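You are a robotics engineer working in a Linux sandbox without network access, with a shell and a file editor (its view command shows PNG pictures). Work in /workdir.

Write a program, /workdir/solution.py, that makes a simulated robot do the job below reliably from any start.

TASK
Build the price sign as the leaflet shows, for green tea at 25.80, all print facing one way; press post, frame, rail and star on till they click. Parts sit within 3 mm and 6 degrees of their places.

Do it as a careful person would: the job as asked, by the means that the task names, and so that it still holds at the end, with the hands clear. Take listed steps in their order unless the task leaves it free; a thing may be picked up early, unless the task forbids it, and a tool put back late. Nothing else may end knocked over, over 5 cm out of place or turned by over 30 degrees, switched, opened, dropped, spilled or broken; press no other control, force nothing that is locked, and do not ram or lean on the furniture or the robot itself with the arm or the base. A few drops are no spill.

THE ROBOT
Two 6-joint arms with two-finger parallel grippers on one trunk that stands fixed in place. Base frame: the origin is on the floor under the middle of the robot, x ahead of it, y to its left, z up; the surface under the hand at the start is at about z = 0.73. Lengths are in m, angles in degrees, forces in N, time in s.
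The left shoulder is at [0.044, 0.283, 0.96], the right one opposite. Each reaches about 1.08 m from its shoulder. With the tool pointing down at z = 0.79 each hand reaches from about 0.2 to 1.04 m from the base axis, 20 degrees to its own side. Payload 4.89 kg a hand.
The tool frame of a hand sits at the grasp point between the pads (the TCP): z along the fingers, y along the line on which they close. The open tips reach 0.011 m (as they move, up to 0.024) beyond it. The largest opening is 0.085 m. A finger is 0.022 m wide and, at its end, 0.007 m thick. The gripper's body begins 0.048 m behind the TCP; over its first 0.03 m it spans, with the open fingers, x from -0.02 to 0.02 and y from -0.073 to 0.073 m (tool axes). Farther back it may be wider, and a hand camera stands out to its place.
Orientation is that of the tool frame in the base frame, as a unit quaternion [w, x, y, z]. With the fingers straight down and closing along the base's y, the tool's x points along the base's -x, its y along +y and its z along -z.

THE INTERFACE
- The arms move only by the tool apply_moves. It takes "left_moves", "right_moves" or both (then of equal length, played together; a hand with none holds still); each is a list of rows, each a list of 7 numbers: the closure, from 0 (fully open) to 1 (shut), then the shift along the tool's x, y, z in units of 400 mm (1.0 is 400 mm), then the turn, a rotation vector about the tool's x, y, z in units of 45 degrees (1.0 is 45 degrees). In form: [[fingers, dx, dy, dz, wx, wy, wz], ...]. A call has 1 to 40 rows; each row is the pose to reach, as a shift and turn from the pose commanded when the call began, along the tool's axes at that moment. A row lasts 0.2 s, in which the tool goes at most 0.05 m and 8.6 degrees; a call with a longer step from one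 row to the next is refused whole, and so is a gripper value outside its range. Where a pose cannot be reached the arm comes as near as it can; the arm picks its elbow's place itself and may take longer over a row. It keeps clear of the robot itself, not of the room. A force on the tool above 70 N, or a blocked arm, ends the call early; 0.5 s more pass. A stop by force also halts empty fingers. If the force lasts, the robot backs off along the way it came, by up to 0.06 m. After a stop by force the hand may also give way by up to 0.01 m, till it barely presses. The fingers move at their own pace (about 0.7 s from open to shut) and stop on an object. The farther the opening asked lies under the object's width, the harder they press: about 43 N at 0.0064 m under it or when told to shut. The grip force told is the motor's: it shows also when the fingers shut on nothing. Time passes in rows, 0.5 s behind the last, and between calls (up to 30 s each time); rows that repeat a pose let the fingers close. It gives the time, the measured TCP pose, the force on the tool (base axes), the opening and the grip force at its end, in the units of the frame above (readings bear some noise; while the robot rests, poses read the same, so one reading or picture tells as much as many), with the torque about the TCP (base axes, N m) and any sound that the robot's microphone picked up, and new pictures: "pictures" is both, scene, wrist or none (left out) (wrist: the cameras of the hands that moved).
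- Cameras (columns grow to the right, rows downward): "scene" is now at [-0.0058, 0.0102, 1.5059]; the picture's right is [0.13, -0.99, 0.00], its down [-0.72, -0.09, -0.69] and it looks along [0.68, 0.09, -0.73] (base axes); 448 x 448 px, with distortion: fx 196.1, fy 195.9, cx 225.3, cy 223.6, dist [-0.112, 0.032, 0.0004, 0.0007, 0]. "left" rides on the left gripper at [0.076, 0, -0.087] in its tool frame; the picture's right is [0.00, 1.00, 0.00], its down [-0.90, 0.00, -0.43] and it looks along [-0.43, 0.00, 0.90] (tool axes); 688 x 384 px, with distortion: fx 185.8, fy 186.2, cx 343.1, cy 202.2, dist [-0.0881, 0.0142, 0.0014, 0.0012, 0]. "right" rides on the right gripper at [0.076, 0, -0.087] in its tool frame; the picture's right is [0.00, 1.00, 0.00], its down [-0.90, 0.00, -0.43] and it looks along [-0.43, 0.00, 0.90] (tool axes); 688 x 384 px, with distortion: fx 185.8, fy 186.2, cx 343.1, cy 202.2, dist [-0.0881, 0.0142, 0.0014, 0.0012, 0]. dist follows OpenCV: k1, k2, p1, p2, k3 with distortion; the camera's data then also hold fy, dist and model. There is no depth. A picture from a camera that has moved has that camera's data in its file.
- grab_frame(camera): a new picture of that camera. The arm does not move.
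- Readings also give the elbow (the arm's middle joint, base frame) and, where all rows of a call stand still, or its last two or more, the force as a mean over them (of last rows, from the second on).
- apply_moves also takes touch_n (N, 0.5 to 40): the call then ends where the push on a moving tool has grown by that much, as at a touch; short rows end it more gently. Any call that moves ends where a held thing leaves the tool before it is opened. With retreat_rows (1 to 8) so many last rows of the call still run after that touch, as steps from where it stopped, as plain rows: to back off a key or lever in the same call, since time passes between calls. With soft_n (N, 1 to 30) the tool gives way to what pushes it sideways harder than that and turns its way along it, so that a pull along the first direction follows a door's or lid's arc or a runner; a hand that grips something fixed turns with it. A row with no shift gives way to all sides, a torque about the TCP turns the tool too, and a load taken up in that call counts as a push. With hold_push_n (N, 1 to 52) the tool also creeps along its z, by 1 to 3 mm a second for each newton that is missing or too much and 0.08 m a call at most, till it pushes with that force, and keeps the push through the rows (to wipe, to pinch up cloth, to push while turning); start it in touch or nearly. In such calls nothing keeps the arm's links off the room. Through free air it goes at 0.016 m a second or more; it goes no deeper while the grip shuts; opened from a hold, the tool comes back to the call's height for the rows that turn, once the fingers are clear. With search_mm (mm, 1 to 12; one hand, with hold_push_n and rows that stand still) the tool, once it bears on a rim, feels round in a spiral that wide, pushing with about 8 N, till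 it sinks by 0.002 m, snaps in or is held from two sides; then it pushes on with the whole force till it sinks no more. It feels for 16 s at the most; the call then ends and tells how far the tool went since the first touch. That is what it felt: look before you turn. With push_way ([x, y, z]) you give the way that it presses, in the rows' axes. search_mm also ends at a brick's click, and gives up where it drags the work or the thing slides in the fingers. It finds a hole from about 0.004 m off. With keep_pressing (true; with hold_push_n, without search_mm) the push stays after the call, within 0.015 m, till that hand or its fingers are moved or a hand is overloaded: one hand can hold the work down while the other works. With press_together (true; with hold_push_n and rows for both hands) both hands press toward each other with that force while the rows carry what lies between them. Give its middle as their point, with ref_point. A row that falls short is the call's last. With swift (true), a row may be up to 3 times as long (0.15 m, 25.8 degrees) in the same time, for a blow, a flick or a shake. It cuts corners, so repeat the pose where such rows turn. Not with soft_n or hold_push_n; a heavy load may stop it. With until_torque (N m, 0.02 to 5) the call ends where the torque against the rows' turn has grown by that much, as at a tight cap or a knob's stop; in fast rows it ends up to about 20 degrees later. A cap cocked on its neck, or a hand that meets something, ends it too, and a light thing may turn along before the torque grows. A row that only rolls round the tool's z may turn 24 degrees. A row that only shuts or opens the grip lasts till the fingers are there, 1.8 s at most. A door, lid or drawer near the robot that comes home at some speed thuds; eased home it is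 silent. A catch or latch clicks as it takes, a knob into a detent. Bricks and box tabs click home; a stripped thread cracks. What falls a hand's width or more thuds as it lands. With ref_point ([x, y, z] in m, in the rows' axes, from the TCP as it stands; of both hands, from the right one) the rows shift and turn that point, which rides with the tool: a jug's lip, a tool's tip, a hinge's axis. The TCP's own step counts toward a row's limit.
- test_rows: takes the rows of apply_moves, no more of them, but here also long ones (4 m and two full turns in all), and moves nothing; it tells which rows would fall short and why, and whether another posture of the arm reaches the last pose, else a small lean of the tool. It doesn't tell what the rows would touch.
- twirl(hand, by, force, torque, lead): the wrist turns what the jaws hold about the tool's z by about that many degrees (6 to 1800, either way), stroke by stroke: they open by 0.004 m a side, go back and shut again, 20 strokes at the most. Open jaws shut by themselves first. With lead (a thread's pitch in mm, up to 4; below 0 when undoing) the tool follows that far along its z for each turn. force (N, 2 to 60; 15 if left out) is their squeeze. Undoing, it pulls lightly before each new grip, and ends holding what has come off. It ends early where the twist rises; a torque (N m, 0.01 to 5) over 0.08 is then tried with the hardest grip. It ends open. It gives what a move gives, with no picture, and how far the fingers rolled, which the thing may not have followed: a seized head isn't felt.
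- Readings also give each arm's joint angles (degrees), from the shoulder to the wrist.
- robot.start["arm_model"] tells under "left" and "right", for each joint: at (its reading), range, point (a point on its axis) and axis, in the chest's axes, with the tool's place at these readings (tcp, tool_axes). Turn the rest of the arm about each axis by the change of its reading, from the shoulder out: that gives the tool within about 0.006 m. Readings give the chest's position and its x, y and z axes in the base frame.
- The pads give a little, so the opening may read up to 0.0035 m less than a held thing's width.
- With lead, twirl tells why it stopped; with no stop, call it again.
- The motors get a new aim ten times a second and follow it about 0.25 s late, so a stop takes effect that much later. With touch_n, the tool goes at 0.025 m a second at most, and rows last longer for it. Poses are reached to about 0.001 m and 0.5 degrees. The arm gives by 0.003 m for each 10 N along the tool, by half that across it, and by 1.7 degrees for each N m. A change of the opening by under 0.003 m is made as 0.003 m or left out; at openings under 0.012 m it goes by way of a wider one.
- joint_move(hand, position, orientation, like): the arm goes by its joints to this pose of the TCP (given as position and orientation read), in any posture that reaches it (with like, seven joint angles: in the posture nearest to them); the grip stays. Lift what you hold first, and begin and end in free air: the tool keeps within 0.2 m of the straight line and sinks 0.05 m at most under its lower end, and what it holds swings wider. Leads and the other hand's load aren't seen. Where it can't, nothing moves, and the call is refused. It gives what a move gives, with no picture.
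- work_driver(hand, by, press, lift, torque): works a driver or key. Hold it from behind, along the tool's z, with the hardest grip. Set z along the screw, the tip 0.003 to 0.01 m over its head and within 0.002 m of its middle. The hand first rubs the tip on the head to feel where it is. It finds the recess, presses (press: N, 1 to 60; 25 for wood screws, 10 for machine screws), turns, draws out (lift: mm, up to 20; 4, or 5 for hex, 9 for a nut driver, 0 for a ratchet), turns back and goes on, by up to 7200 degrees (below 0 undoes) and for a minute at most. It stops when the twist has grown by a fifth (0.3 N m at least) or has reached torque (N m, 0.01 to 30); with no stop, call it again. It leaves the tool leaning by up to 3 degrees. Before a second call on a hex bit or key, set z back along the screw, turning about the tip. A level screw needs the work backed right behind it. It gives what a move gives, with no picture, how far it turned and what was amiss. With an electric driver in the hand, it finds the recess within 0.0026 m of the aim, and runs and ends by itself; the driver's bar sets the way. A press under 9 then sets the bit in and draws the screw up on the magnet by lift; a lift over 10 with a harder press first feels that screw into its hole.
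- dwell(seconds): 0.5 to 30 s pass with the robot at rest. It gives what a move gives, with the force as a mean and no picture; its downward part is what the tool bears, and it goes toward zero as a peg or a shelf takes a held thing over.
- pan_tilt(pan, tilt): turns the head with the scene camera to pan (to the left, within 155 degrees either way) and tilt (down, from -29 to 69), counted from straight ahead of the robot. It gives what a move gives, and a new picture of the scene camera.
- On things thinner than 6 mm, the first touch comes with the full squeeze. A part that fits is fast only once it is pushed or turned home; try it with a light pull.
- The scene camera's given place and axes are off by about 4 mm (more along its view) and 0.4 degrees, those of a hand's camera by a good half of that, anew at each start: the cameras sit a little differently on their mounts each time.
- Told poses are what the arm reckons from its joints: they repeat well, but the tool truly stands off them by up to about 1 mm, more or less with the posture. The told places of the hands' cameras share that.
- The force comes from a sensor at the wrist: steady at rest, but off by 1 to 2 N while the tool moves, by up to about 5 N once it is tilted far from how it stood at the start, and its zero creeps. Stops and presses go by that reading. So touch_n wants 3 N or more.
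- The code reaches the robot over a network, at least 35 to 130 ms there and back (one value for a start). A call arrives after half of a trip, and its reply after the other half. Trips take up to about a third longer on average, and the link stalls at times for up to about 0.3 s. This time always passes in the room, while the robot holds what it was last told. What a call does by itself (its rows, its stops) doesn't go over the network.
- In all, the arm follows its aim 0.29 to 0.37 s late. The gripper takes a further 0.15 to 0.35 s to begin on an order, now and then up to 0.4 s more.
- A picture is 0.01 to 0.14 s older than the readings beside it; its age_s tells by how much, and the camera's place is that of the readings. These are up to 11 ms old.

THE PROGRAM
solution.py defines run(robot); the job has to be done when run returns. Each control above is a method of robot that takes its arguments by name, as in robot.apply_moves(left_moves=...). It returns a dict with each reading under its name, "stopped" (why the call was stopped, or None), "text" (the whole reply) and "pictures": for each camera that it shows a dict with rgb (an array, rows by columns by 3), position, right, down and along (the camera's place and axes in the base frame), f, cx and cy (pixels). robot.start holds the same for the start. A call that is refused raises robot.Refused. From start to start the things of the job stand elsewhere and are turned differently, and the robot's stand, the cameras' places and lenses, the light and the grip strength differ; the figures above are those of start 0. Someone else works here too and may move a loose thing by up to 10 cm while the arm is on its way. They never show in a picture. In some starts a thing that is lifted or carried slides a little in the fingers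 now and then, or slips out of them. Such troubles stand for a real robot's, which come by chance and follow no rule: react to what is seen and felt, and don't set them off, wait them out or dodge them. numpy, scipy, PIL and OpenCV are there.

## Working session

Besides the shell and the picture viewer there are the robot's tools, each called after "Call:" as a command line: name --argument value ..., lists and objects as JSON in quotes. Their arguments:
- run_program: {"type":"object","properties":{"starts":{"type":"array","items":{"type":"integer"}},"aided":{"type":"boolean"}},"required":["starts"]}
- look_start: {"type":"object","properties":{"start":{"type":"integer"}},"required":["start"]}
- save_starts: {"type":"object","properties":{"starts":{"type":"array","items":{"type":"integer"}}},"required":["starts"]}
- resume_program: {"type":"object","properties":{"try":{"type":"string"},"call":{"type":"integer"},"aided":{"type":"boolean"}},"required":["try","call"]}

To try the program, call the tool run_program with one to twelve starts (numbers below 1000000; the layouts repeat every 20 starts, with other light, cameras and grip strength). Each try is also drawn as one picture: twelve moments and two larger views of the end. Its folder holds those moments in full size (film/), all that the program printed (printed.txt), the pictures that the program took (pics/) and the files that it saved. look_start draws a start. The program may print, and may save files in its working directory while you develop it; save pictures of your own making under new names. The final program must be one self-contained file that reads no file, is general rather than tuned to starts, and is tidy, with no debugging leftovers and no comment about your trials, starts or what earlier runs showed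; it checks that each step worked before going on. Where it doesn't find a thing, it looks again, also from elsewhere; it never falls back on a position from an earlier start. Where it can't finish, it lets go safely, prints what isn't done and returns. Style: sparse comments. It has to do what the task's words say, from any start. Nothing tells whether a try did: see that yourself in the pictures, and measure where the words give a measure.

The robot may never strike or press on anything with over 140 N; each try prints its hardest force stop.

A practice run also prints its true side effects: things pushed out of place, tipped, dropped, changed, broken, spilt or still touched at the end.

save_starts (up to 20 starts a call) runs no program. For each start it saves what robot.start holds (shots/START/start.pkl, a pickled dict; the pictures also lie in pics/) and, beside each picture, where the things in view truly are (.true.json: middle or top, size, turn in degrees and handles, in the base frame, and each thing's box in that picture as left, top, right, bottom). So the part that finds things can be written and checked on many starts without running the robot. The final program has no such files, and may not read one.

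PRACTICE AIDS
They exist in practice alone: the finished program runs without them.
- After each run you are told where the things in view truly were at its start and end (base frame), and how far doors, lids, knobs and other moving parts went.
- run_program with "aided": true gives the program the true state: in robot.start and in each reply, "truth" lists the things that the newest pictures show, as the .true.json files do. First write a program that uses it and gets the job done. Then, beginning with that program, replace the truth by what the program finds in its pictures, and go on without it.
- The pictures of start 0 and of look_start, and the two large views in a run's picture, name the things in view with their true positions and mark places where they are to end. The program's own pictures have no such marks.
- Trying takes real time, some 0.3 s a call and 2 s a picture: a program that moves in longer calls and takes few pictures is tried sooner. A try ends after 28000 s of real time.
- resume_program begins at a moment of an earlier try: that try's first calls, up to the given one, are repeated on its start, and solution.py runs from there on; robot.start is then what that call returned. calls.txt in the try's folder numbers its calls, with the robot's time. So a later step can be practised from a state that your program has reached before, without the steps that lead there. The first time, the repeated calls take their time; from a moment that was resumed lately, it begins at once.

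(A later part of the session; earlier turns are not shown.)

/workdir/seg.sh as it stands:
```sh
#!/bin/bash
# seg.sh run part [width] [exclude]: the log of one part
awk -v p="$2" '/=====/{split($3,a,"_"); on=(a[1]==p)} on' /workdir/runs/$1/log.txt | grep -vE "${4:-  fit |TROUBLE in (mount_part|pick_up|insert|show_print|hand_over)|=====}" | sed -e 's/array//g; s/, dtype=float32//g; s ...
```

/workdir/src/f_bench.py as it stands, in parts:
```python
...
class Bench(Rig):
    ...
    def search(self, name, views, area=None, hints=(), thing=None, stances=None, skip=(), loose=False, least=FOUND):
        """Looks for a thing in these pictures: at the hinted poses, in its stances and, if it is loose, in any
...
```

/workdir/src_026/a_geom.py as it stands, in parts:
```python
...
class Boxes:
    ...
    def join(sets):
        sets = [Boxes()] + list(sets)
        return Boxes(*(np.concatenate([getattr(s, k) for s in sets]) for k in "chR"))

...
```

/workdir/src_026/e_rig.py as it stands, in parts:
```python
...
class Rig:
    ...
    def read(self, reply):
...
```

```bash
cd /workdir && grep -nE "TRUTH moved sign (foot|frame)|DELIBERATE|force|GAVE UP|=====" runs/026_start66/log.txt | grep -v "touch \|pushed " | cut -c1-190 | head -70
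```

```text
28:[56] ===== post robot t 124.0 real 181
37:[66] DELIBERATE DROP post [ 0.56 -0.01  0.84]
45:[81] ===== post robot t 173.6 real 225
59:[108] ===== post robot t 235.7 real 285
101:[138] ===== frame robot t 291.1 real 352
141:[166] ===== . robot t 333.3 real 395
148:[177] DELIBERATE DROP . [ 0.56 -0.15  0.81]
157:[190] ===== . robot t 381.9 real 446
192:[233] ===== 2 robot t 474.4 real 557
206:[255] ===== 2 robot t 522.9 real 613
229:[296] ===== 5 robot t 605.3 real 696
242:[318] ===== 5 robot t 647.9 real 733
258:[346] ===== 8 robot t 692.4 real 770
270:[371] ===== 0 robot t 728.7 real 801
277:[382] DELIBERATE DROP 0 [ 0.66 -0.11  0.98]
286:[397] ===== 0 robot t 783.5 real 846
347:[469] ===== yuan robot t 933.2 real 997
354:[481] DELIBERATE DROP yuan [ 0.38 -0.01  0.93]
374:[585] ===== yuan_2 robot t 1265.9 real 1422
384:[610] ===== yuan_3 robot t 1357.5 real 1500
395:[648] ===== yuan_4 robot t 1461.4 real 1622
408:[685] ===== yuan_5 robot t 1578.4 real 1756
422:[720] GAVE UP yuan the yuan is lost
423:[720] ===== card robot t 1690.6 real 1890
432:[730] DELIBERATE DROP card [0.4  0.03 0.96]
440:[755] ===== card robot t 1797.1 real 1958
450:[780] ===== card_1 robot t 1864.3 real 2003
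458:[797] ===== card_2 robot t 1908.4 real 2036
467:[809] TRUTH moved sign foot [0.38, 0.02, 0.746] -179.0 -> [0.398, 0.025, 0.758] 179.0 8
475:[809] TRUTH moved sign frame [0.38, 0.02, 0.874] -179.0 -> [0.379, 0.025, 0.884] 179.0 9
476:[810] TRUTH moved sign foot [0.398, 0.025, 0.758] 179.0 -> [0.631, 0.161, 0.746] -106.0 0
484:[810] TRUTH moved sign frame [0.379, 0.025, 0.884] 179.0 -> [0.631, 0.161, 0.874] -106.0 0
492:[816] TRUTH moved sign foot [0.631, 0.161, 0.746] -106.0 -> [0.627, 0.16, 0.749] -108.0 3
499:[816] TRUTH moved sign frame [0.631, 0.161, 0.874] -106.0 -> [0.621, 0.162, 0.876] -108.0 3
500:[818] TRUTH moved sign foot [0.627, 0.16, 0.749] -108.0 -> [0.605, 0.175, 0.746] -114.0 0
507:[818] TRUTH moved sign frame [0.621, 0.162, 0.876] -108.0 -> [0.605, 0.175, 0.874] -115.0 0
510:[829] TRUTH moved sign foot [0.605, 0.175, 0.746] -114.0 -> [0.597, 0.182, 0.746] -115.0 0
517:[829] TRUTH moved sign frame [0.605, 0.175, 0.874] -115.0 -> [0.597, 0.183, 0.874] -115.0 0
524:[862] TRUTH moved sign foot [0.597, 0.183, 0.746] -115.0 -> [0.537, 0.19, 0.746] -147.0 0
531:[862] TRUTH moved sign frame [0.597, 0.183, 0.874] -115.0 -> [0.537, 0.19, 0.874] -147.0 0
539:[885] TRUTH moved sign foot [0.534, 0.192, 0.746] -149.0 -> [0.502, 0.196, 0.746] -134.0 0
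546:[885] TRUTH moved sign frame [0.534, 0.192, 0.874] -149.0 -> [0.502, 0.196, 0.874] -134.0 0
574:[1063] GAVE UP card the card is lost
575:[1063] ===== rail robot t 2848.9 real 2780
584:[1073] ===== rail_1 robot t 2878.6 real 2800
585:[1074] TRUTH moved sign foot [0.502, 0.196, 0.746] -134.0 -> [0.439, 0.26, 0.747] -142.0 1
592:[1074] TRUTH moved sign frame [0.502, 0.196, 0.874] -134.0 -> [0.438, 0.263, 0.875] -142.0 2
594:[1075] TRUTH moved sign foot [0.439, 0.26, 0.747] -142.0 -> [0.398, 0.338, 0.749] -168.0 2
601:[1075] TRUTH moved sign frame [0.438, 0.263, 0.875] -142.0 -> [0.397, 0.344, 0.876] -168.0 2
603:[1075]    reply {} stopped in row 9 (left hand): the force on the tool passed its limit at 76 N (the readings are from after the stop); the commanded pose is now the measured one [] {}
604:[1075] TROUBLE in travel the left hand did not get there: stopped in row 9 (left hand): the force on the tool passed its limit at 76 N (the readings are from after the stop); the command
605:[1076] TRUTH moved sign foot [0.398, 0.338, 0.749] -168.0 -> [0.349, 0.362, 0.746] -162.0 0
612:[1076] TRUTH moved sign frame [0.397, 0.344, 0.876] -168.0 -> [0.349, 0.363, 0.874] -162.0 1
621:[1077] TRUTH moved sign foot [0.349, 0.362, 0.746] -162.0 -> [0.354, 0.379, 0.746] 174.0 0
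628:[1077] TRUTH moved sign frame [0.349, 0.363, 0.874] -162.0 -> [0.355, 0.379, 0.874] 174.0 0
633:[1083] ===== rail_2 robot t 2905.1 real 2836
634:[1084] TRUTH moved sign foot [0.354, 0.379, 0.746] 174.0 -> [0.304, 0.425, 0.745] -171.0 1
641:[1084] TRUTH moved sign frame [0.355, 0.379, 0.874] 174.0 -> [0.302, 0.425, 0.873] -171.0 1
643:[1084]    reply {} stopped in row 18 (left hand): the force on the tool passed its limit at 80 N (the readings are from after the stop); the commanded pose is now the measured one [] {}
644:[1084] TROUBLE in travel the left hand did not get there: stopped in row 18 (left hand): the force on the tool passed its limit at 80 N (the readings are from after the stop); the comman
645:[1085] TRUTH moved sign foot [0.304, 0.425, 0.745] -171.0 -> [0.303, 0.421, 0.747] -156.0 0
652:[1085]    reply {} stopped in row 6 (left hand): the force on the tool passed its limit at 82 N (the readings are from after the stop); the commanded pose is now the measured one [] {}
653:[1085] TROUBLE in travel the left hand did not get there: stopped in row 6 (left hand): the force on the tool passed its limit at 82 N (the readings are from after the stop); the command
660:[1086] TRUTH moved sign foot [0.303, 0.421, 0.747] -156.0 -> [0.323, 0.445, 0.746] -162.0 0
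667:[1086] TRUTH moved sign frame [0.305, 0.422, 0.874] -156.0 -> [0.323, 0.446, 0.874] -162.0 0
669:[1088] TRUTH moved sign foot [0.323, 0.445, 0.746] -162.0 -> [0.319, 0.463, 0.746] -174.0 0
676:[1088] TRUTH moved sign frame [0.323, 0.446, 0.874] -162.0 -> [0.32, 0.463, 0.874] -174.0 0
678:[1092] TRUTH moved sign foot [0.319, 0.463, 0.746] -174.0 -> [0.322, 0.471, 0.746] -168.0 0
684:[1092] TRUTH moved sign frame [0.319, 0.463, 0.874] -174.0 -> [0.322, 0.471, 0.874] -168.0 0
687:[1095] TRUTH moved sign foot [0.322, 0.471, 0.746] -168.0 -> [0.314, 0.485, 0.746] -179.0 0
```

```bash
cd /workdir && sed -n '347,500p' runs/026_start66/log.txt | grep -vE "TRUTH moved (figure|point|sign post|sign frame)|  fit |TROUBLE in (mount_part|pick_up|insert)" | sed -e 's/array//g; s/; the commanded.*//' | cut -c1-170
```

```text
[469] ===== yuan robot t 933.2 real 997
[473] refit yuan 0.88 [ 654.  -164.2  791.4] yaw -96.6 lean 0.2 truth [0.655, -0.164, 0.79] -97.0
[476] refit yuan 0.83 [ 654.6 -164.3  790.9] yaw -97.0 lean 0.3 truth [0.655, -0.164, 0.79] -97.0
[479] took yuan right cost 0.40 open 26 width 6.0 [ 0.6 -0.2  0. ]
[481] DELIBERATE DROP yuan [ 0.38 -0.01  0.93]
[482] TRUTH moved white currency tile [0.377, -0.014, 0.956] -159.0 -> [0.377, -0.013, 0.771] -159.0 1
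[482]    reply {} None [] {'heard': 'thud'}
[484] TROUBLE in travel the yuan has left the right hand
[495] search yuan [ 0.46  0.27 -1.9  -1.9  -1.9  -1.93 -2.1  -2.14 -2.21 -2.2  -2.12 -2.22 -2.15 -2.25] None
[505] search yuan [ 0.42  0.27 -0.94 -0.94 -0.94 -0.98 -1.17 -1.19 -0.39 -0.33 -0.37 -0.39 -0.39 -0.33 -2.2  -2.18 -2.19 -2.19] None
[519] search yuan [ 0.4   0.31 -2.37 -2.37 -2.37 -2.38 -2.38 -2.38 -0.38 -0.43 -0.47 -0.43 -0.58 -0.55 -2.25 -2.25 -2.25 -2.25 -2.26 -2.26] None
[519] TROUBLE in find_again the yuan is lost
[519] TROUBLE in find_again the yuan is lost
[528] search yuan [ 0.35  0.27 -1.31 -1.24 -1.31 -1.27 -1.29 -1.37 -2.13 -2.14 -2.16 -2.18] None
[538] search yuan [ 0.42  0.29 -2.28 -2.14 -2.33 -2.14 -2.3  -2.14 -2.25 -2.3  -2.3  -2.3  -2.3  -2.33] None
[552] search yuan [ 0.42  0.38 -2.21 -2.22 -2.21 -2.2  -2.21 -2.21 -2.25 -2.25 -2.27 -2.27 -2.27 -2.28] None
[552] TROUBLE in find_again the yuan is lost
[552] TROUBLE in find_again the yuan is lost
[561] search yuan [ 0.44  0.28 -2.26 -2.28 -2.13 -2.28 -2.31 -2.15 -0.89 -0.95 -0.96 -1.   -1.02 -1.07] None
[571] search yuan [ 0.39  0.28 -2.02 -2.06 -2.07 -2.01 -2.06 -2.24 -2.25 -2.23 -2.23 -2.23] None
[585] search yuan [ 0.49  0.3  -2.35 -2.35 -2.35 -2.35  0.77  0.74  0.7   0.69 -2.31 -2.31 -2.31 -2.32 -2.32 -2.32] [374.5   6.9 787.4] yaw -171.6 lean 55.5 truth [0.377,
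[585] found again yuan stray [374.5   6.9 787.4] yaw -171.6 lean 55.5 truth [0.377, -0.014, 0.771] -159.0
[585] ===== yuan_2 robot t 1265.9 real 1422
[590] refit yuan 0.00 [374.5   6.9 787.4] yaw -171.6 lean 55.5 truth [0.377, -0.014, 0.771] -159.0
[590] TROUBLE in close_up the yuan is not where it was
[598] TROUBLE in travel no clear way for the right hand
[598] search yuan [ 0.55  0.62  0.4   0.13  0.42  0.41  0.18  0.41 -1.63 -1.58 -1.69 -1.56 -1.69 -1.65] None
[610] search yuan [ 0.43  0.71 -1.36 -1.32 -1.42 -1.34 -1.45 -1.38 -1.2  -1.22 -1.28 -1.34 -1.47 -1.37] [375.5  13.6 783.3] yaw -175.3 lean 55.7 truth [0.377, -0.014, 0.7
[610] found again yuan stray [375.5  13.6 783.3] yaw -175.3 lean 55.7 truth [0.377, -0.014, 0.771] -159.0
[610] ===== yuan_3 robot t 1357.5 real 1500
[616] refit yuan 0.00 [375.5  13.6 783.3] yaw -175.3 lean 55.7 truth [0.377, -0.014, 0.771] -159.0
[616] TROUBLE in close_up the yuan is not where it was
[621] TROUBLE in travel no clear way for the left hand
[624] search yuan [ 0.49  0.61 -2.4  -2.4  -2.4  -2.4  -2.4  -2.4  -0.85 -0.92 -0.97 -1.04 -1.01 -1.23] None
[634] search yuan [ 0.52  0.64 -1.68 -1.66 -1.71 -1.74 -1.6  -1.61 -1.83 -1.84 -1.84 -1.85 -1.99 -2.2 ] None
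[648] search yuan [ 0.45  0.58 -2.35 -2.35 -2.35 -2.35 -2.35 -2.35 -2.33 -2.33 -2.33 -2.34 -2.34 -2.34] [ 658.1 -169.2  794.1] yaw -95.2 lean 7.7 truth [0.377, -0.014, 0.
[648] found again yuan stray [ 658.1 -169.2  794.1] yaw -95.2 lean 7.7 truth [0.377, -0.014, 0.771] -159.0
[648] ===== yuan_4 robot t 1461.4 real 1622
[653] refit yuan 0.00 [ 658.1 -169.2  794.1] yaw -95.2 lean 7.7 truth [0.377, -0.014, 0.771] -159.0
[653] TROUBLE in close_up the yuan is not where it was
[662] search tile rack [1.18 1.36 0.37 0.35 0.43 0.27 0.29] [ 622.9 -190.4  752.3] yaw -96.9 lean 0.1 truth [0.623, -0.191, 0.752] -97.0
[662] search yuan [ 0.47  0.54 -2.   -2.01 -2.01 -2.03 -2.11 -2.1  -1.92 -1.94 -1.94 -1.97 -2.15 -2.15] None
[671] search tile rack [1.16 1.33 0.39 0.38 0.44 0.28 0.31] [ 623.  -190.6  752.4] yaw -96.9 lean 0.2 truth [0.623, -0.191, 0.752] -97.0
[671] search yuan [ 0.43  0.52 -2.08 -2.09 -2.09 -2.09 -2.12 -2.13 -0.13 -0.14 -0.13 -0.18 -2.08 -2.08] None
[685] search tile rack [1.13 1.29 0.44 0.4  0.46 0.28 0.38] [ 622.9 -190.5  752.2] yaw -96.9 lean 0.2 truth [0.623, -0.191, 0.752] -97.0
[685] search yuan [ 0.45  0.56 -2.17 -2.14 -2.19 -2.17 -2.26 -2.28 -2.09 -2.11 -2.1  -2.1  -2.54 -2.42] [ 658.4 -170.8  792.6] yaw -96.3 lean 8.1 truth [0.377, -0.014, 0.
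[685] found again yuan stray [ 658.4 -170.8  792.6] yaw -96.3 lean 8.1 truth [0.377, -0.014, 0.771] -159.0
[685] ===== yuan_5 robot t 1578.4 real 1756
[689] refit yuan 0.00 [ 658.4 -170.8  792.6] yaw -96.3 lean 8.1 truth [0.377, -0.014, 0.771] -159.0
[689] TROUBLE in close_up the yuan is not where it was
[697] search tile rack [1.18 1.3  0.34 0.38 0.3  0.28 0.3 ] [ 623.  -190.6  752.5] yaw -97.0 lean 0.2 truth [0.623, -0.191, 0.752] -97.0
[697] search yuan [ 0.42  0.29  0.07  0.07  0.06  0.11  0.27 -2.09 -0.78 -0.81 -0.94 -1.01 -1.15 -2.25] None
[706] search tile rack [1.13 1.25 0.35 0.43 0.39 0.29 0.33] [ 623.  -190.5  752.5] yaw -96.9 lean 0.2 truth [0.623, -0.191, 0.752] -97.0
[706] search yuan [ 0.41  0.41 -0.22 -0.26 -0.22 -0.24 -0.52 -0.07  0.08 -0.09 -0.1  -0.08 -0.13 -0.66 -0.67 -0.66 -0.84 -0.61 -0.59] None
[720] search tile rack [1.15 1.28 0.38 0.47 0.42 0.37 0.38] [ 623.  -190.6  752.5] yaw -96.9 lean 0.3 truth [0.623, -0.191, 0.752] -97.0
[720] search yuan [ 0.4   0.4  -2.2  -2.18 -2.19 -2.2  -2.19 -2.18  0.24  0.21  0.22  0.2   0.1   0.12 -2.26 -2.26 -2.27 -2.27] None
[720] TROUBLE in find_again the yuan is lost
[720] TROUBLE in find_again the yuan is lost
[720] GAVE UP yuan the yuan is lost
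[720] ===== card robot t 1690.6 real 1890
[722] refit card 0.80 [644.7 389.9 766.1] yaw -86.1 lean 0.0 truth [0.645, 0.389, 0.766] -86.0
[725] refit card 0.70 [644.8 389.9 766.1] yaw -86.1 lean 0.0 truth [0.645, 0.389, 0.766] -86.0
[728] took card left cost 0.00 open 24 width 4.0 [1.1 1.  1. ]
[730] DELIBERATE DROP card [0.4  0.03 0.96]
[731] TRUTH moved green tea card [0.395, 0.028, 0.988] -175.0 -> [0.401, 0.026, 0.854] 180.0 14
[733] TROUBLE in travel the card has left the left hand
[744] search card [0.27 0.27 0.04 0.03 0.03 0.03 0.03 0.02] None
[755] search card [0.27 0.27 0.07 0.05 0.02 0.03 0.01 0.01 0.96 0.93 0.95 1.   0.94 0.84] [401.9  26.8 854.6] yaw 179.6 lean 166.0 truth [0.401, 0.026, 0.854] 180.0
[755] found again card stray [401.9  26.8 854.6] yaw 179.6 lean 166.0 truth [0.401, 0.026, 0.854] 180.0
[755] ===== card robot t 1797.1 real 1958
[762] refit card 0.00 [401.9  26.8 854.6] yaw 179.6 lean 166.0 truth [0.401, 0.026, 0.854] 180.0
[762] TROUBLE in close_up the card is not where it was
[770] TROUBLE in travel no clear way for the right hand
[770] search card [0.27 0.67 0.14 0.06 0.1  0.05 0.11 0.04 0.77 0.65 0.72 0.66 0.66 0.75] None
[780] search card [0.27 0.6  0.08 0.03 0.03 0.06 0.04 0.02 0.61 0.71 0.72 0.69 0.7  0.69] [386.1  30.  854.2] yaw -0.3 lean 173.1 truth [0.401, 0.026, 0.854] 180.0
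[780] found again card stray [386.1  30.  854.2] yaw -0.3 lean 173.1 truth [0.401, 0.026, 0.854] 180.0
[780] ===== card_1 robot t 1864.3 real 2003
[786] refit card 0.00 [386.1  30.  854.2] yaw -0.3 lean 173.1 truth [0.401, 0.026, 0.854] 180.0
[786] TROUBLE in close_up the card is not where it was
[797] search card [0.27 0.45 0.04 0.04 0.03 0.08 0.02 0.02 0.87 0.71 0.74 0.76 0.59 0.6 ] [390.4  33.2 854. ] yaw 179.5 lean 0.9 truth [0.401, 0.026, 0.854] 180.0
[797] found again card stray [390.4  33.2 854. ] yaw -0.5 lean 179.1 truth [0.401, 0.026, 0.854] 180.0
[797] ===== card_2 robot t 1908.4 real 2036
[801] refit card 0.38 [399.8  33.5 854.2] yaw -1.1 lean 178.0 truth [0.401, 0.026, 0.854] 180.0
[801] print card False [([0., 0.]), ([0., 0.]), ([0., 0.]), ([0., 0.])]
[805] refit card 0.42 [400.9  33.4 853.9] yaw -0.6 lean 179.3 truth [0.401, 0.026, 0.854] 180.0
[808] TRUTH moved green tea card [0.401, 0.026, 0.854] 180.0 -> [0.402, 0.019, 0.854] -174.0 2
[808] took card left cost 2.73 open 24 width 4.8 [-0.3  1.2  0.3]
[809] TRUTH moved sign foot [0.38, 0.02, 0.746] -179.0 -> [0.398, 0.025, 0.758] 179.0 8
[809] TRUTH moved white currency tile [0.377, -0.013, 0.771] -159.0 -> [0.39, -0.008, 0.782] -161.0 8
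[810] TRUTH moved sign foot [0.398, 0.025, 0.758] 179.0 -> [0.631, 0.161, 0.746] -106.0 0
[810] TRUTH moved white currency tile [0.39, -0.008, 0.782] -161.0 -> [0.285, 0.037, 0.733] -114.0 90
[810]    reply {} stopped in row 20 (left hand): the held thing left the tool
[811] TROUBLE in travel the card has left the left hand
[811] TROUBLE in meet the card has left the left hand
[811] TROUBLE in meet the card has left the left hand
[811] TROUBLE in show_print the card has left the left hand
[816] TRUTH moved sign foot [0.631, 0.161, 0.746] -106.0 -> [0.627, 0.16, 0.749] -108.0 3
[816] TRUTH moved green tea card [0.651, 0.202, 0.854] -102.0 -> [0.642, 0.203, 0.857] -104.0 3
[818] TRUTH moved sign foot [0.627, 0.16, 0.749] -108.0 -> [0.605, 0.175, 0.746] -114.0 0
```

```bash
cd /workdir && sed -n '260,400p' src/c_vision.py
```

```text
        """For each view the colour's likeness, and the height under which known things may hide it."""
        if colour not in self.maps:
            solid, blind = (Boxes.join(thing.solid.at(T) for thing, T in self.scenery if (colour in thing.looks) == alike)
                            for alike in (False, True))
            self.maps[colour] = [np.dstack([likeness(v.rgb, colour), v.cover(solid, blind.grown(0.003))]).astype(np.float32)
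                                 for v in self.views]
        return self.maps[colour]

    def votes(self, colour, k):
        """For each cell of a level: how many views show the colour there, and how many see it at all."""
        z = TABLE + k * self.STEP
        points = np.stack(np.meshgrid(self.x, self.y, [z], indexing="ij"), -1)[:, :, 0]
        found = np.array([cv2.remap(m, v.project(points).astype(np.float32), None, cv2.INTER_NEAREST, borderValue=(0, ENDLESS))
                          for v, m in zip(self.views, self.masks(colour))])
        seen = found[..., 1] < z + 0.002
        return (found[..., 0] * seen).sum(0), seen.sum(0)

    def level(self, colour, k):
        if (colour, k) not in self.levels:
            shown, seen = self.votes(colour, k)
            self.levels[colour, k] = shown / (seen + 0.3)
        return self.levels[colour, k]

    def candidates(self, thing, stances, headings, count):
        """The likeliest poses of a thing, as (score, pose)."""
        pad = int(0.16 / self.STEP)
        nx, ny = len(self.x) - 2 * pad, len(self.y) - 2 * pad
        size = np.linalg.norm(thing.skin - thing.skin.mean(0), axis=1).max()
        found = []
        for stance in stances:
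            groups = probes(thing, stance)
            for yaw in np.arange(*headings, 4.0 if size > 0.08 else 10.0):
                score = np.zeros((nx, ny), np.float32)
                for colour, points, weight in groups:
                    cells = np.round(apply(turn("z", yaw), points) / self.STEP).astype(int)
                    cells = cells[np.abs(cells[:, :2]).max(1) <= pad]
                    total = np.zeros_like(score)
                    for i, j, k in cells:
                        total += self.level(colour, k)[pad + i:pad + i + nx, pad + j:pad + j + ny]
                    score += total * (weight / max(len(cells), 1))
                extent = apply(turn("z", yaw) @ stance, thing.skin)
                on_x, on_y = ((a[pad:-pad] + e.min() > low - 0.03) & (a[pad:-pad] + e.max() < high + 0.03)
                              for a, e, (low, high) in zip((self.x, self.y), extent.T, self.table))
                score[~np.outer(on_x, on_y)] = -1
                for _ in range(2):
                    i, j = np.unravel_index(score.argmax(), score.shape)
                    place = shift(self.x[pad + i], self.y[pad + j], TABLE)
                    found.append((float(score[i, j]), place @ turn("z", yaw) @ stance))
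                    score[max(i - 8, 0):i + 9, max(j - 8, 0):j + 9] = -1
        return distinct(found, count)

    def blobs(self, colour, size):
        """The points of the two likeliest lumps of a colour that no known thing accounts for."""
        agreed = np.dstack([2.6 * shown - 1.6 * seen for shown, seen in (self.votes(colour, k) for k in range(64))]) - 1.2
        on_x, on_y = ((a > low - 0.02) & (a < high + 0.02) for a, (low, high) in zip((self.x, self.y), self.table))
        cells = np.argwhere((agreed > 0) & np.outer(on_x, on_y)[..., None])
        points = cells * self.STEP + [self.x[0], self.y[0], TABLE]
        weight = ndimage.uniform_filter(np.maximum(agreed, 0), 5)[tuple(cells.T)] / (1 + cells[:, 2] / 20)
        for _ in range(2):
            if len(points) > 10:
                near = np.linalg.norm(points - points[weight.argmax()], axis=1) < size
                yield points[near & (weight > 0.15 * weight.max())]
                points, weight = points[~near], weight[~near]

    def silhouettes(self, colour, blob):
        """For each view: what may hide a blob, each pixel's way to its colour, and pixels all over it."""
        for v, m in zip(self.views, self.masks(colour)):
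            mask = m[..., 0] > 0.5
            if colour in ("yellow", "orange"):
                mask = ndimage.binary_erosion(ndimage.binary_fill_holes(mask))
            else:
                mask = ndimage.binary_opening(mask, np.ones((4, 4))) if colour == "ivory" else mask
                mask = ndimage.binary_closing(mask, np.ones((7, 7)))
            labels = ndimage.label(mask & (m[..., 1] < ENDLESS))[0]
            uv = v.project(blob)
            met = np.bincount(labels[tuple(uv[v.within(uv)].astype(int).T[::-1])], minlength=1)
            pixels = np.argwhere(np.isin(labels, 1 + np.flatnonzero(met[1:] > 0.03 * len(blob))))[:, ::-1]
            if len(pixels) > 12:
                way = ndimage.distance_transform_edt(~mask, return_distances=False, return_indices=True) - np.indices(mask.shape)
                yield v, m[..., 1], np.dstack(way[::-1]), spaced(pixels, 40)

    def tumbled(self, thing, colour, count):
        """Poses in any attitude whose silhouettes match a colour in the pictures, as (score, pose)."""
        points = spaced(thing.solid.skin(0.004), 160)
        centre, found = points.mean(0), []
        points = points - centre
        spacing = np.sort(np.linalg.norm(points - points[:, None], axis=2), axis=1)[:, 1].mean()
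        for blob in self.blobs(colour, 1.5 * np.linalg.norm(points, axis=1).max()):
            shots = list(self.silhouettes(colour, blob))
            R = Rotation.random(160, random_state=0).as_matrix()
            t = np.tile(blob.mean(0), (len(R), 1))
            for k in range(36 * (len(shots) > 1)):
                P = points @ R.transpose(0, 2, 1) + t[:, None]
                pull, weight, error = (sum(a) for a in zip(*(silhouette_pull(P, spacing, *shot) for shot in shots)))
                if k == 35:
                    found += [(1 - e / len(shots) / 0.004, pose(p - r @ centre, r)) for e, p, r in zip(error, t, R)]
                keep = np.argsort(error)[:160 if k < 14 else 50]
                R, t = rigid_fit(points, (P + pull / (weight[..., None] + 0.02))[keep], weight[keep] + 0.02)
                t[:, 2] = np.maximum(t[:, 2], TABLE - (R[:, 2] @ points.T).min(1))
        return distinct(found, count)


def silhouette_pull(P, spacing, view, cover, way, pixels):
    """For each set of model points in P: the shifts that would bring them into one view's silhouette and spread
    them over it, the weights of these shifts, and the misfit."""
    uv = view.project(P).astype(np.float32)
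    column, row = np.moveaxis(np.clip(uv.round(), 0, view.size - 1).astype(int), -1, 0)
    scale = np.linalg.norm(P - view.T[:3, 3], axis=2) / view.f[0]
    miss = way[row, column] * (view.within(uv) & (cover[row, column] < P[..., 2] + 0.002))[..., None] * scale[..., None]
    size = np.linalg.norm(miss, axis=2)
    pull, weight = miss * (1 / (1 + size / 0.02))[..., None], (size > 0) / (1 + size / 0.02)
    pixels, sets = pixels.astype(np.float32), np.arange(len(P))[:, None]
    nearest = ((uv * uv).sum(2)[:, None] - 2 * pixels @ uv.transpose(0, 2, 1)).argmin(2)
    gap = (pixels - uv[sets, nearest]) * scale[sets, nearest, None]
    bare = np.maximum(np.linalg.norm(gap, axis=2) - 0.5 * spacing, 0)
    share = 3 * (bare > 0) / (1 + bare / 0.02)
    np.add.at(pull, (sets, nearest), unit(gap) * (bare * share)[..., None])
    np.add.at(weight, (sets, nearest), share)
    return pull @ view.T[:3, :2].T, weight, np.minimum(size, 0.02).mean(1) + np.minimum(bare, 0.02).mean(1)


def rigid_fit(points, goals, weight):
    """For each set of goals the turn and shift that take the points nearest to them."""
    weight = (weight / weight.sum(1, keepdims=True))[..., None]
    a, b = (weight * points).sum(1), (weight * goals).sum(1)
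    u, _, vt = np.linalg.svd((goals - b[:, None]).transpose(0, 2, 1) @ (weight * (points - a[:, None])))
    u[:, :, 2] *= np.linalg.det(u @ vt)[:, None]
    return u @ vt, b - (u @ vt @ a[..., None])[..., 0]


def distinct(found, count):
    """The best of these (score, pose) pairs whose poses differ."""
    best = []
    for score, T in sorted(found, key=lambda f: -f[0]):
        if len(best) < count and all(d > 0.02 or a > 17 for d, a in (apart(T, B) for _, B in best)):
            best.append((score, T))
    return best
```

```bash
cd /workdir && cat > t23.py <<'E'
import glob,re,collections
for f in sorted(glob.glob('runs/0[12][0-9]_*/log.txt')):
    if int(f[5:8])<14: continue
    L=open(f).read().split('\n'); foot=None; out=[]; delib=-99
    for i,l in enumerate(L):
        m=re.search(r'calibrate \w+ True \[(.*?)\]',l)
        if m: foot=[float(x) for x in m[1].split()]
        if 'DELIBERATE' in l: delib=i
        m=re.search(r'TROUBLE in \w+ the (\S+) has left',l)
        if m and not any('has left' in x for x in L[i-1:i]) and i-delib>8:
            name=m[1]; row=re.search(r'row (\d+)',' '.join(L[i-3:i]))
            fa=next((re.search(r'\[([-\d. ]+)\] yaw (\S+) lean (\S+)',x.split('found again')[1]) for x in L[i:] if 'found again '+name+' ' in x),None)
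            p=[float(x) for x in fa[1].split()] if fa else None
            bad=any('GAVE UP '+name+' ' in x for x in L[i:])
            out.append('%s r%s %s%s'%(name,row and row[1],'(%d,%d,%d)'%(p[0]-foot[0],p[1]-foot[1],p[2]) if p and foot else p,' FAIL'*bad))
    if out: print(f[5:-8],'; '.join(out))
E
python3 t23.py
```

```text
017_start19 star r8 (166,-263,756)
017_start9 8 r10 (240,-61,734)
019_start23 . r14 (65,-81,735); 2 r4 (93,-96,749); 2 r6 (62,-136,734); card r17 (121,-152,737)
019_start30 card r4 (190,314,766)
019_start35 5 r23 (398,48,734); yuan r12 (208,41,760); rail r4 (156,369,742)
021_start40 2 r11 (148,-302,733); star r19 (146,-61,736)
021_start42 5 rNone (242,-382,796); yuan r15 (-52,-242,748); card r4 (227,277,766)
021_start43 card r4 (293,275,767)
021_start45 rail r6 (145,290,743)
021_start49 2 r28 (126,-75,732); 2 r18 (170,-118,749); 8 r4 (37,-160,771); 8 r2 (36,-150,767); star r4 (199,-329,773)
022_start51 2 r12 (199,-410,761); card r8 (153,260,766)
022_start53 . r20 (63,-159,732); 5 r25 (43,-81,749)
022_start57 post r5 (423,-377,740); . r15 (92,-123,735)
023_start60 foot r4 [566.3, 102.7, 747.7]; 5 r26 (142,-27,749); card r12 (158,34,740)
023_start63 post r4 (416,17,740)
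024_start69 card r25 [672.7, -110.8, 765.8]
025_start61 post r22 (141,-57,740) FAIL
025_start65 . r8 (176,-13,733); 5 r22 (218,44,733); 5 r18 (174,-41,733); yuan r12 (234,-16,733); yuan r4 (233,-16,733); card r3 (269,256,766); star r8 (351,78,735)
025_start68 5 r17 (147,-141,733)
026_start61 rail r4 (33,268,744)
026_start64 5 r18 (108,-152,761); 0 r6 (1,-80,733); 0 r11 (135,51,733); 0 r15 (60,-161,734); card r20 (221,75,731)
026_start65 frame r4 (451,236,804); . r7 (121,-97,736)
026_start66 post r4 (225,-39,740); 2 r11 (211,-254,767); 5 r4 (262,-300,790); card r20 None FAIL
026_start71 post r23 (24,-96,740); 2 r13 (126,-389,733); yuan r16 (-26,-93,733)
```

```bash
cd /workdir && X="  fit |TROUBLE in (mount_part|pick_up|insert|show_print|hand_over)|=====|search tile rack|search star rack"; ./seg.sh 026_start61 . 165 "$X" | head -70
```

```text
[209] refit . 0.65 [ 473.4 -201.7  769.5] yaw -88.1 lean 0.3 truth [0.474, -0.202, 0.768] -88.0
[212] refit . 0.63 [ 474.4 -201.7  768.7] yaw -87.8 lean 0.4 truth [0.474, -0.202, 0.768] -88.0
[215] took . right cost 0.00 open 26 width 6.0 [0.2 0.  0.6]
[218] DELIBERATE DROP . [0.47 0.09 0.97]
[219] TRUTH moved point tile [0.47, 0.084, 0.998] 180.0 -> [0.47, 0.085, 0.856] -179.0 1
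[219]    reply {} None [] {'heard': 'thud'}
[221] TROUBLE in travel the . has left the right hand
[234] search . [1.11 0.27 1.2  1.18 1.18 1.22 1.18 1.21] [471.5  85.9 880.4] yaw 44.9 lean 3.7 truth [0.47, 0.085, 0.856] -179.0
[234] found again . stray [471.5  85.9 880.4] yaw 44.9 lean 3.7 truth [0.47, 0.085, 0.856] -179.0
[239] refit . 0.00 [471.5  85.9 880.4] yaw 44.9 lean 3.7 truth [0.47, 0.085, 0.856] -179.0
[239] TROUBLE in close_up the . is not where it was
[248] search . [0.96 1.06 1.37 1.37 1.4  1.38 1.05 1.17] [469.9  86.3 879.9] yaw 0.9 lean 179.6 truth [0.47, 0.085, 0.856] -179.0
[248] found again . stray [469.9  86.3 879.9] yaw 0.9 lean 179.6 truth [0.47, 0.085, 0.856] -179.0
[253] refit . 0.32 [470.1  85.1 878.9] yaw 2.9 lean 179.4 truth [0.47, 0.085, 0.856] -179.0
[253] print . False [([0., 0.]), ([0., 0.]), ([-0.2 , -0.12]), ([-0.2 , -0.12])]
[256] refit . 0.61 [469.9  85.4 878.8] yaw -177.6 lean 179.1 truth [0.47, 0.085, 0.856] -179.0
[261] TROUBLE in pinch the grip on the . missed [(0.0257, 0.0848), (0.0, 0.0848), (0.026, 0.0848)]
[272] search . [0.98 0.97 0.88 0.72 0.85 0.71 0.92 0.85] [469.6  85.6 880.2] yaw -173.4 lean 178.9 truth [0.47, 0.085, 0.856] -179.0
[272] found again . stray [469.6  85.6 880.2] yaw -173.4 lean 178.9 truth [0.47, 0.085, 0.856] -179.0
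[277] refit . 0.53 [470.1  85.5 879.7] yaw -179.3 lean 177.6 truth [0.47, 0.085, 0.856] -179.0
[277] print . False [([0., 0.]), ([0., 0.]), ([0., 0.]), ([0., 0.])]
[280] refit . 0.59 [469.7  85.5 879.6] yaw -179.6 lean 178.6 truth [0.47, 0.085, 0.856] -179.0
[285] TROUBLE in pinch the grip on the . missed [(0.034, 0.0848), (0.0, 0.0848), (0.034, 0.0848)]
[295] search . [1.13 1.12 1.34 1.34 1.35 1.33 1.33 1.31] [470.6  85.4 880.1] yaw -143.0 lean 0.7 truth [0.47, 0.085, 0.856] -179.0
[295] found again . stray [470.6  85.4 880.1] yaw -143.0 lean 0.7 truth [0.47, 0.085, 0.856] -179.0
[300] refit . 0.00 [470.6  85.4 880.1] yaw -143.0 lean 0.7 truth [0.47, 0.085, 0.856] -179.0
[300] TROUBLE in close_up the . is not where it was
[309] search . [1.12 1.02 1.22 1.24 1.23 1.22 1.24 1.24] [470.6  84.6 880.2] yaw 35.4 lean 174.0 truth [0.47, 0.085, 0.856] -179.0
[309] found again . stray [470.6  84.6 880.2] yaw -144.6 lean 6.0 truth [0.47, 0.085, 0.856] -179.0
[314] refit . 0.00 [470.6  84.6 880.2] yaw -144.6 lean 6.0 truth [0.47, 0.085, 0.856] -179.0
[314] TROUBLE in close_up the . is not where it was
[324] search . [0.95 0.87 1.05 1.04 1.02 1.03] [471.4  85.  879.8] yaw -178.3 lean 174.0 truth [0.47, 0.085, 0.856] -179.0
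[324] found again . stray [471.4  85.  879.8] yaw -178.3 lean 174.0 truth [0.47, 0.085, 0.856] -179.0
[329] refit . 0.49 [470.6  85.1 880.4] yaw 179.7 lean 175.7 truth [0.47, 0.085, 0.856] -179.0
[329] print . False [([0., 0.]), ([0., 0.]), ([0., 0.]), ([0., 0.])]
[332] refit . 0.60 [470.3  85.2 880.3] yaw -180.0 lean 176.5 truth [0.47, 0.085, 0.856] -179.0
[337] TROUBLE in pinch the grip on the . missed [(0.0257, 0.0848), (0.0, 0.0848), (0.026, 0.0848)]
[347] search . [1.05 1.05 1.21 1.18 0.9  1.17 0.9  1.08] [469.4  85.2 880.1] yaw 178.6 lean 175.2 truth [0.47, 0.085, 0.856] -179.0
[347] found again . stray [469.4  85.2 880.1] yaw 178.6 lean 175.2 truth [0.47, 0.085, 0.856] -179.0
[352] refit . 0.43 [469.8  85.3 879.5] yaw -178.2 lean 179.3 truth [0.47, 0.085, 0.856] -179.0
[352] print . False [([0., 0.]), ([0., 0.]), ([-0.12,  0.  ]), ([-0.12,  0.  ])]
[355] refit . 0.47 [469.8  85.4 879.5] yaw -177.5 lean 179.2 truth [0.47, 0.085, 0.856] -179.0
[360] TROUBLE in pinch the grip on the . missed [(0.026, 0.0848), (0.0, 0.0848), (0.026, 0.0848)]
[360] GAVE UP . the grip on the . missed
```

```bash
cd /workdir && X="  fit |TROUBLE in (mount_part|pick_up|insert|show_print|hand_over)|=====|search tile rack|search star rack|print"; ./seg.sh 026_start61 yuan 400 "$X" | sed -E 's/ -[0-9]\.[0-9]+ ?//g; s/ truth.*//' | cut -c1-150 | head -40; echo; ./seg.sh 026_start61 star 150 "$X" | head -14; echo;  ./seg.sh 026_start73 star 150 "$X" | head -20
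```

```text
[524] refit yuan 0.93 [ 528.8 -171.1  791.9] yaw -88.4 lean 0.2
[535] search yuan [ 1.16  1.16-1.84-2.02 0.11  0.11  0.1   0.1   0.06  0.06-1.27-1.37-1.32] [ 529.9 -171.2  790.7] yaw -89.1 lean 0.5
[535] found again yuan known [ 529.9 -171.2  790.7] yaw -89.1 lean 0.5
[541] refit yuan 0.72 [ 529.7 -170.7  790.7] yaw -89.0 lean 0.4
[545] refit yuan 0.74 [ 529.9 -171.   790.8] yaw -88.7 lean 0.3
[548] took yuan right cost 0.40 open 26 width 6.0 [-0.1  0.8  1. ]
[550] DELIBERATE DROP yuan [ 0.49 0.83]
[551] TRUTH moved white currency tile [0.493,, 0.86] -106.0 -> [0.493,, 0.768] -106.0 0
[551]    reply {} None [] {'heard': 'thud'}
[553] TROUBLE in travel the yuan has left the right hand
[562] search yuan [ 0.38  0.36-1.46-1.47-1.65  0.29  0.28  0.22  0.09  0.19  0.07-1.44-1.48-1.77] None
[573] search yuan [ 0.46  0.37-1.54-1.55-1.64  0.39  0.38  0.36  0.35  0.33  0.22-1.53-1.98-2.56] None
[587] search yuan [ 0.5   0.4 -1.65-1.87-2.33  0.13  0.12  0.11  0.11  0.03  0.04-1.66-1.94-2.27] [ 532.  -170.8  798.9] yaw -87.7 lean 4.5
[587] found again yuan known [ 532.  -170.8  798.9] yaw -87.7 lean 4.5
[589] refit yuan 0.00 [ 532.  -170.8  798.9] yaw -87.7 lean 4.5
[589] TROUBLE in close_up the yuan is not where it was
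[597] search yuan [ 0.38  0.51-1.35-1.46-1.62  0.    0.01 -0.   0.03  0.03-0.  -0.02-0.04] None
[606] search yuan [ 0.48  0.54-1.43-1.42 0.16  0.17  0.18  0.15  0.12  0.15-1.42-1.54-1.61] None
[620] search yuan [ 0.46  0.55-2.09-1.99  0.03  0.03  0.05  0.03  0.01  0.01-2.06-2.09] [ 532.7 -171.1  805.1] yaw -87.8 lean 5.4
[620] found again yuan known [ 532.7 -171.1  805.1] yaw -87.8 lean 5.4
[624] refit yuan 0.00 [ 532.7 -171.1  805.1] yaw -87.8 lean 5.4
[624] TROUBLE in close_up the yuan is not where it was
[632] search yuan [ 0.62  0.57-1.79 0.49  0.49  0.49  0.5 -1.82-1.83-1.82] None
[641] search yuan [ 0.58  0.57-1.82-1.89-1.91  0.21  0.21  0.2   0.21-1.68-1.73-1.78] None
[655] search yuan [ 0.55  0.53-1.97-2.08-2.05  0.32  0.31  0.33  0.31-1.92-2.05-2.03] [ 535.  -172.7  791.9] yaw -90.3 lean 4.7
[655] found again yuan known [ 535.  -172.7  791.9] yaw -90.3 lean 4.7
[659] refit yuan 0.00 [ 535.  -172.7  791.9] yaw -90.3 lean 4.7
[659] TROUBLE in close_up the yuan is not where it was
[668] search yuan [ 0.55  0.54-2.01-2.08-2.1   0.16  0.07  0.07  0.08  0.06  0.08-1.83-1.87-1.88] None
[677] search yuan [ 0.48  0.46-1.99-2.24-2.28-0.05-0.05-1.83-1.75-1.86] None
[691] search yuan [ 0.46  0.5 -1.85-1.87-2.09-0.07 -0.  -0.08-1.68-1.69-1.86] [ 535.4 -171.5  796.1] yaw -87.9 lean 5.4
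[691] found again yuan known [ 535.4 -171.5  796.1] yaw -87.9 lean 5.4
[695] refit yuan 0.00 [ 535.4 -171.5  796.1] yaw -87.9 lean 5.4
[695] TROUBLE in close_up the yuan is not where it was
[703] search yuan [ 0.35  0.4 -2.01-2.  -2.19  0.12  0.13  0.28  0.17  0.3   0.08] None
[712] search yuan [ 0.53  0.48-1.86 0.02  0.01 0.  -0.09-1.7 -1.72-1.77] None
[726] search yuan [ 0.48  0.56-2.22-2.32 0.02-0.03-0.04-2.63-2.66-2.6 ] [ 535.8 -172.4  797.5] yaw -88.8 lean 3.6
[726] found again yuan known [ 535.8 -172.4  797.5] yaw -88.8 lean 3.6
[730] refit yuan 0.00 [ 535.8 -172.4  797.5] yaw -88.8 lean 3.6
[730] TROUBLE in close_up the yuan is not where it was

[947] refit star 0.57 [ 706.9 -179.   772.5] yaw -87.9 lean 0.0 truth [0.706, -0.179, 0.772] -88.0
[950] refit star 0.71 [ 706.3 -178.9  772.8] yaw -87.9 lean 0.0 truth [0.706, -0.179, 0.772] -88.0
[953] took star right cost 0.00 open 26 width 6.0 [2.2 0.6 0.7]
[956] DELIBERATE DROP star [0.45 0.06 0.99]
[957] TRUTH moved orange star [0.451, 0.056, 1.021] -180.0 -> [0.45, 0.056, 0.988] -178.0 0
[959] TROUBLE in travel the star has left the right hand
[971] search star [0.27 0.27 0.1  0.08 0.1  0.08 0.08 0.05] None
[981] search star [0.27 0.27 0.07 0.05 0.05 0.05 0.08 0.07 0.65 0.58 0.66 0.63 0.63 0.66] None
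[995] search star [0.27 0.36 0.29 0.16 0.16 0.15 0.13 0.19 0.25 0.43 0.24 0.14 0.05 0.1 ] None
[995] TROUBLE in find_again the star is lost
[995] TROUBLE in find_again the star is lost
[1004] search star [0.27 0.27 0.07 0.05 0.07 0.05 0.06 0.07] None
[1015] search star [0.27 0.27 0.07 0.06 0.06 0.06 0.06 0.06 0.48 0.6  0.48 0.39 0.54 0.4 ] None
[1029] search star [0.27 0.31 0.12 0.12 0.12 0.1  0.15 0.13 0.48 0.29 0.26 0.29 0.47 0.27] [451.3  57.8 984.3] yaw 171.5 lean 18.8 truth [0.45, 0.056,

[676] refit star 0.65 [ 840.5 -335.8  772.5] yaw -88.7 lean 0.0 truth [0.839, -0.335, 0.772] -89.0
[679] refit star 0.72 [ 839.3 -335.9  773.9] yaw -88.9 lean 0.4 truth [0.839, -0.335, 0.772] -89.0
[682] took star right cost 0.00 open 26 width 6.0 [-0.7  0.3 -0.3]
[685] DELIBERATE DROP star [0.46 0.05 0.98]
[686] TRUTH moved orange star [0.456, 0.047, 1.015] -180.0 -> [0.455, 0.046, 0.988] -180.0 0
[688] TROUBLE in travel the star has left the right hand
[700] search star [0.27 0.27 0.07 0.01 0.01 0.01 0.01 0.02] None
[710] search star [0.27 0.27 0.07 0.02 0.07 0.03 0.02 0.03 0.64 0.59 0.75 0.63 0.74 0.64] [469.  -17.7 893.5] yaw 129.1 lean 90.4 truth [0.455, 0.046,
[710] found again star stray [469.  -17.7 893.5] yaw 129.1 lean 90.4 truth [0.455, 0.046, 0.988] -180.0
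[714] refit star 0.00 [469.  -17.7 893.5] yaw 129.1 lean 90.4 truth [0.455, 0.046, 0.988] -180.0
[714] TROUBLE in close_up the star is not where it was
[724] search star [0.27 0.5  0.17 0.49 0.13 0.26 0.12 0.05] None
[736] search star [0.27 0.39 0.16 0.14 0.15 0.14 0.05 0.05] None
[750] search star [0.27 0.37 0.25 0.09 0.1  0.1  0.15 0.13] None
[750] TROUBLE in find_again the star is lost
[750] TROUBLE in find_again the star is lost
[761] search star [0.28 0.27 0.11 0.18 0.12 0.15 0.04 0.04] None
[772] search star [0.28 0.27 0.1  0.13 0.09 0.11 0.04 0.04] None
[786] search star [0.28 0.27 0.1  0.1  0.11 0.09 0.08 0.08] None
[786] TROUBLE in find_again the star is lost
```

```bash
cd /workdir && X="  fit |TROUBLE in (mount_part|pick_up|insert|show_print|hand_over)|=====|search tile rack|search star rack|print"; ./seg.sh 026_start73 yuan 170 "$X" | head -30; cat showplan.py
```

```text
[394] refit yuan 0.66 [ 710.9 -247.6  790.8] yaw -76.1 lean 0.5 truth [0.711, -0.247, 0.79] -76.0
[397] refit yuan 0.70 [ 711.5 -247.4  790.3] yaw -76.4 lean 0.6 truth [0.711, -0.247, 0.79] -76.0
[400] took yuan right cost 0.40 open 26 width 6.0 [-0.3 -0.2  0.2]
[402] DELIBERATE DROP yuan [0.43 0.01 0.93]
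[403] TRUTH moved white currency tile [0.429, 0.008, 0.963] -158.0 -> [0.405, 0.042, 0.744] -154.0 90
[403]    reply {} None [] {'heard': 'thud'}
[405] TROUBLE in travel the yuan has left the right hand
[416] search yuan [ 0.53  0.27  0.71  0.82  0.48  1.06  0.41  0.8   1.35  1.34  1.34  1.3   1.02  0.69 -0.51 -0.48 -0.5  -0.51 -0.54 -0.45] [405.2  41.8 743.9] yaw 26.6 l
[416] found again yuan stray [405.2  41.8 743.9] yaw 26.6 lean 91.2 truth [0.405, 0.042, 0.744] -154.0
[422] refit yuan 0.72 [404.8  41.7 744.8] yaw 26.6 lean 90.2 truth [0.405, 0.042, 0.744] -154.0
[425] refit yuan 0.76 [405.1  41.3 744.8] yaw 26.4 lean 90.9 truth [0.405, 0.042, 0.744] -154.0
[430] TROUBLE in pinch the grip on the yuan missed [(0.0853, 0.0552), (0.0853, 0.0), (0.0853, 0.0552)]
[441] search yuan [ 1.03  1.03 -1.87 -2.09 -2.34 -2.34 -2.25 -2.37  1.28  1.27  1.09  1.08  1.07  1.1  -0.53 -0.54 -0.57 -0.7  -0.72 -0.75] [404.9  42.2 744.1] yaw 26.2 l
[441] found again yuan stray [404.9  42.2 744.1] yaw 26.2 lean 90.3 truth [0.405, 0.042, 0.744] -154.0
[447] refit yuan 0.68 [404.6  42.  744.3] yaw 26.7 lean 90.5 truth [0.405, 0.042, 0.744] -154.0
[447] nudged yuan [0.4  0.4  1.08] [ 0.4  -0.01  0.81]
[457] search yuan [ 1.02  1.02 -1.89 -1.79 -1.97 -2.03 -2.08 -2.1   1.23  1.22  1.21  1.21  0.97  0.86 -0.45 -0.44 -0.47 -0.51 -0.54 -0.5 ] [404.8  41.8 744.1] yaw 26.3 l
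[457] found again yuan stray [404.8  41.8 744.1] yaw 26.3 lean 90.6 truth [0.405, 0.042, 0.744] -154.0
[463] refit yuan 0.73 [404.6  41.4 745. ] yaw 26.6 lean 90.4 truth [0.405, 0.042, 0.744] -154.0
[468] refit yuan 0.67 [404.6  42.  744.8] yaw 26.0 lean 89.8 truth [0.405, 0.042, 0.744] -154.0
[471] TRUTH moved white currency tile [0.405, 0.042, 0.744] -154.0 -> [0.412, 0.038, 0.744] -160.0 90
[473] TROUBLE in pinch the grip on the yuan missed [(0.0853, 0.0552), (0.0853, 0.0), (0.0853, 0.0552)]
[486] search yuan [ 1.07  1.07 -0.91 -0.92 -0.92 -0.92 -1.11 -1.12  1.36  1.33  1.33  1.34  1.25  1.3  -0.6  -0.61 -0.62 -0.58 -0.75 -0.8 ] [412.8  37.9 744. ] yaw 19.9 l
[486] found again yuan stray [412.8  37.9 744. ] yaw 19.9 lean 90.6 truth [0.412, 0.038, 0.744] -160.0
[490] refit yuan 0.82 [412.9  37.  744.2] yaw 19.7 lean 92.0 truth [0.412, 0.038, 0.744] -160.0
[495] refit yuan 0.76 [412.6  37.8 743.6] yaw 20.0 lean 91.7 truth [0.412, 0.038, 0.744] -160.0
[500] TROUBLE in pinch the grip on the yuan missed [(0.0853, 0.0552), (0.0853, 0.0), (0.0853, 0.0547)]
[513] search yuan [ 1.1   1.1  -0.47 -0.52 -0.53 -0.42 -0.53 -1.91  1.34  1.29  1.29  1.29  1.02  1.24 -0.31 -0.34 -0.42 -0.41 -0.4  -0.47] [412.6  37.4 743.9] yaw 21.0 l
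[513] found again yuan stray [412.6  37.4 743.9] yaw 21.0 lean 91.1 truth [0.412, 0.038, 0.744] -160.0
[519] refit yuan 0.70 [412.2  38.1 743.8] yaw 20.1 lean 91.2 truth [0.412, 0.038, 0.744] -160.0
# showplan.py run tag name call_from call_to : views with the part's pose and the planned pinch
exec(open('dev.py').read())
run,tag,name,c0,c1=sys.argv[1:6]
V=ldrun(run); j=ldjob(run,tag); ns=[n for n in V if int(c0)<=(lambda d:d['call'] if isinstance(d,dict) else d.call)(dict.__getitem__(V,n))<=int(c1)]
vs=[V[n] for n in ns]; j.poses=dict(vs[-1].poses); j.held={h:None for h in HANDS}; T=j.poses[name]
step=[s for s in STEPS if s.name==name][0]; targets=[j.poses[step.guides[0]]@p for p in step.places]
p=j.plan(name,targets,step.depth+0.02) or j.plan_any(name,targets,step.depth+0.02)
print(ns,p and (p[0],round(p[1].cost,2),p[1].width,p[2],'tips',apply(p[1].T,[0,0,tip(p[1].width)])*1e3,'axes',p[1].T[:3,:3].T.round(2).tolist()))
sheet([draw(v,[(THINGS[name].shape,T)],int(sys.argv[6]) if len(sys.argv)>6 else 3,'auto',pad=25,boxes=hand_boxes(p[1].width).pick([0,4]).at(T@p[1].T) if p else None) for v in vs])
```

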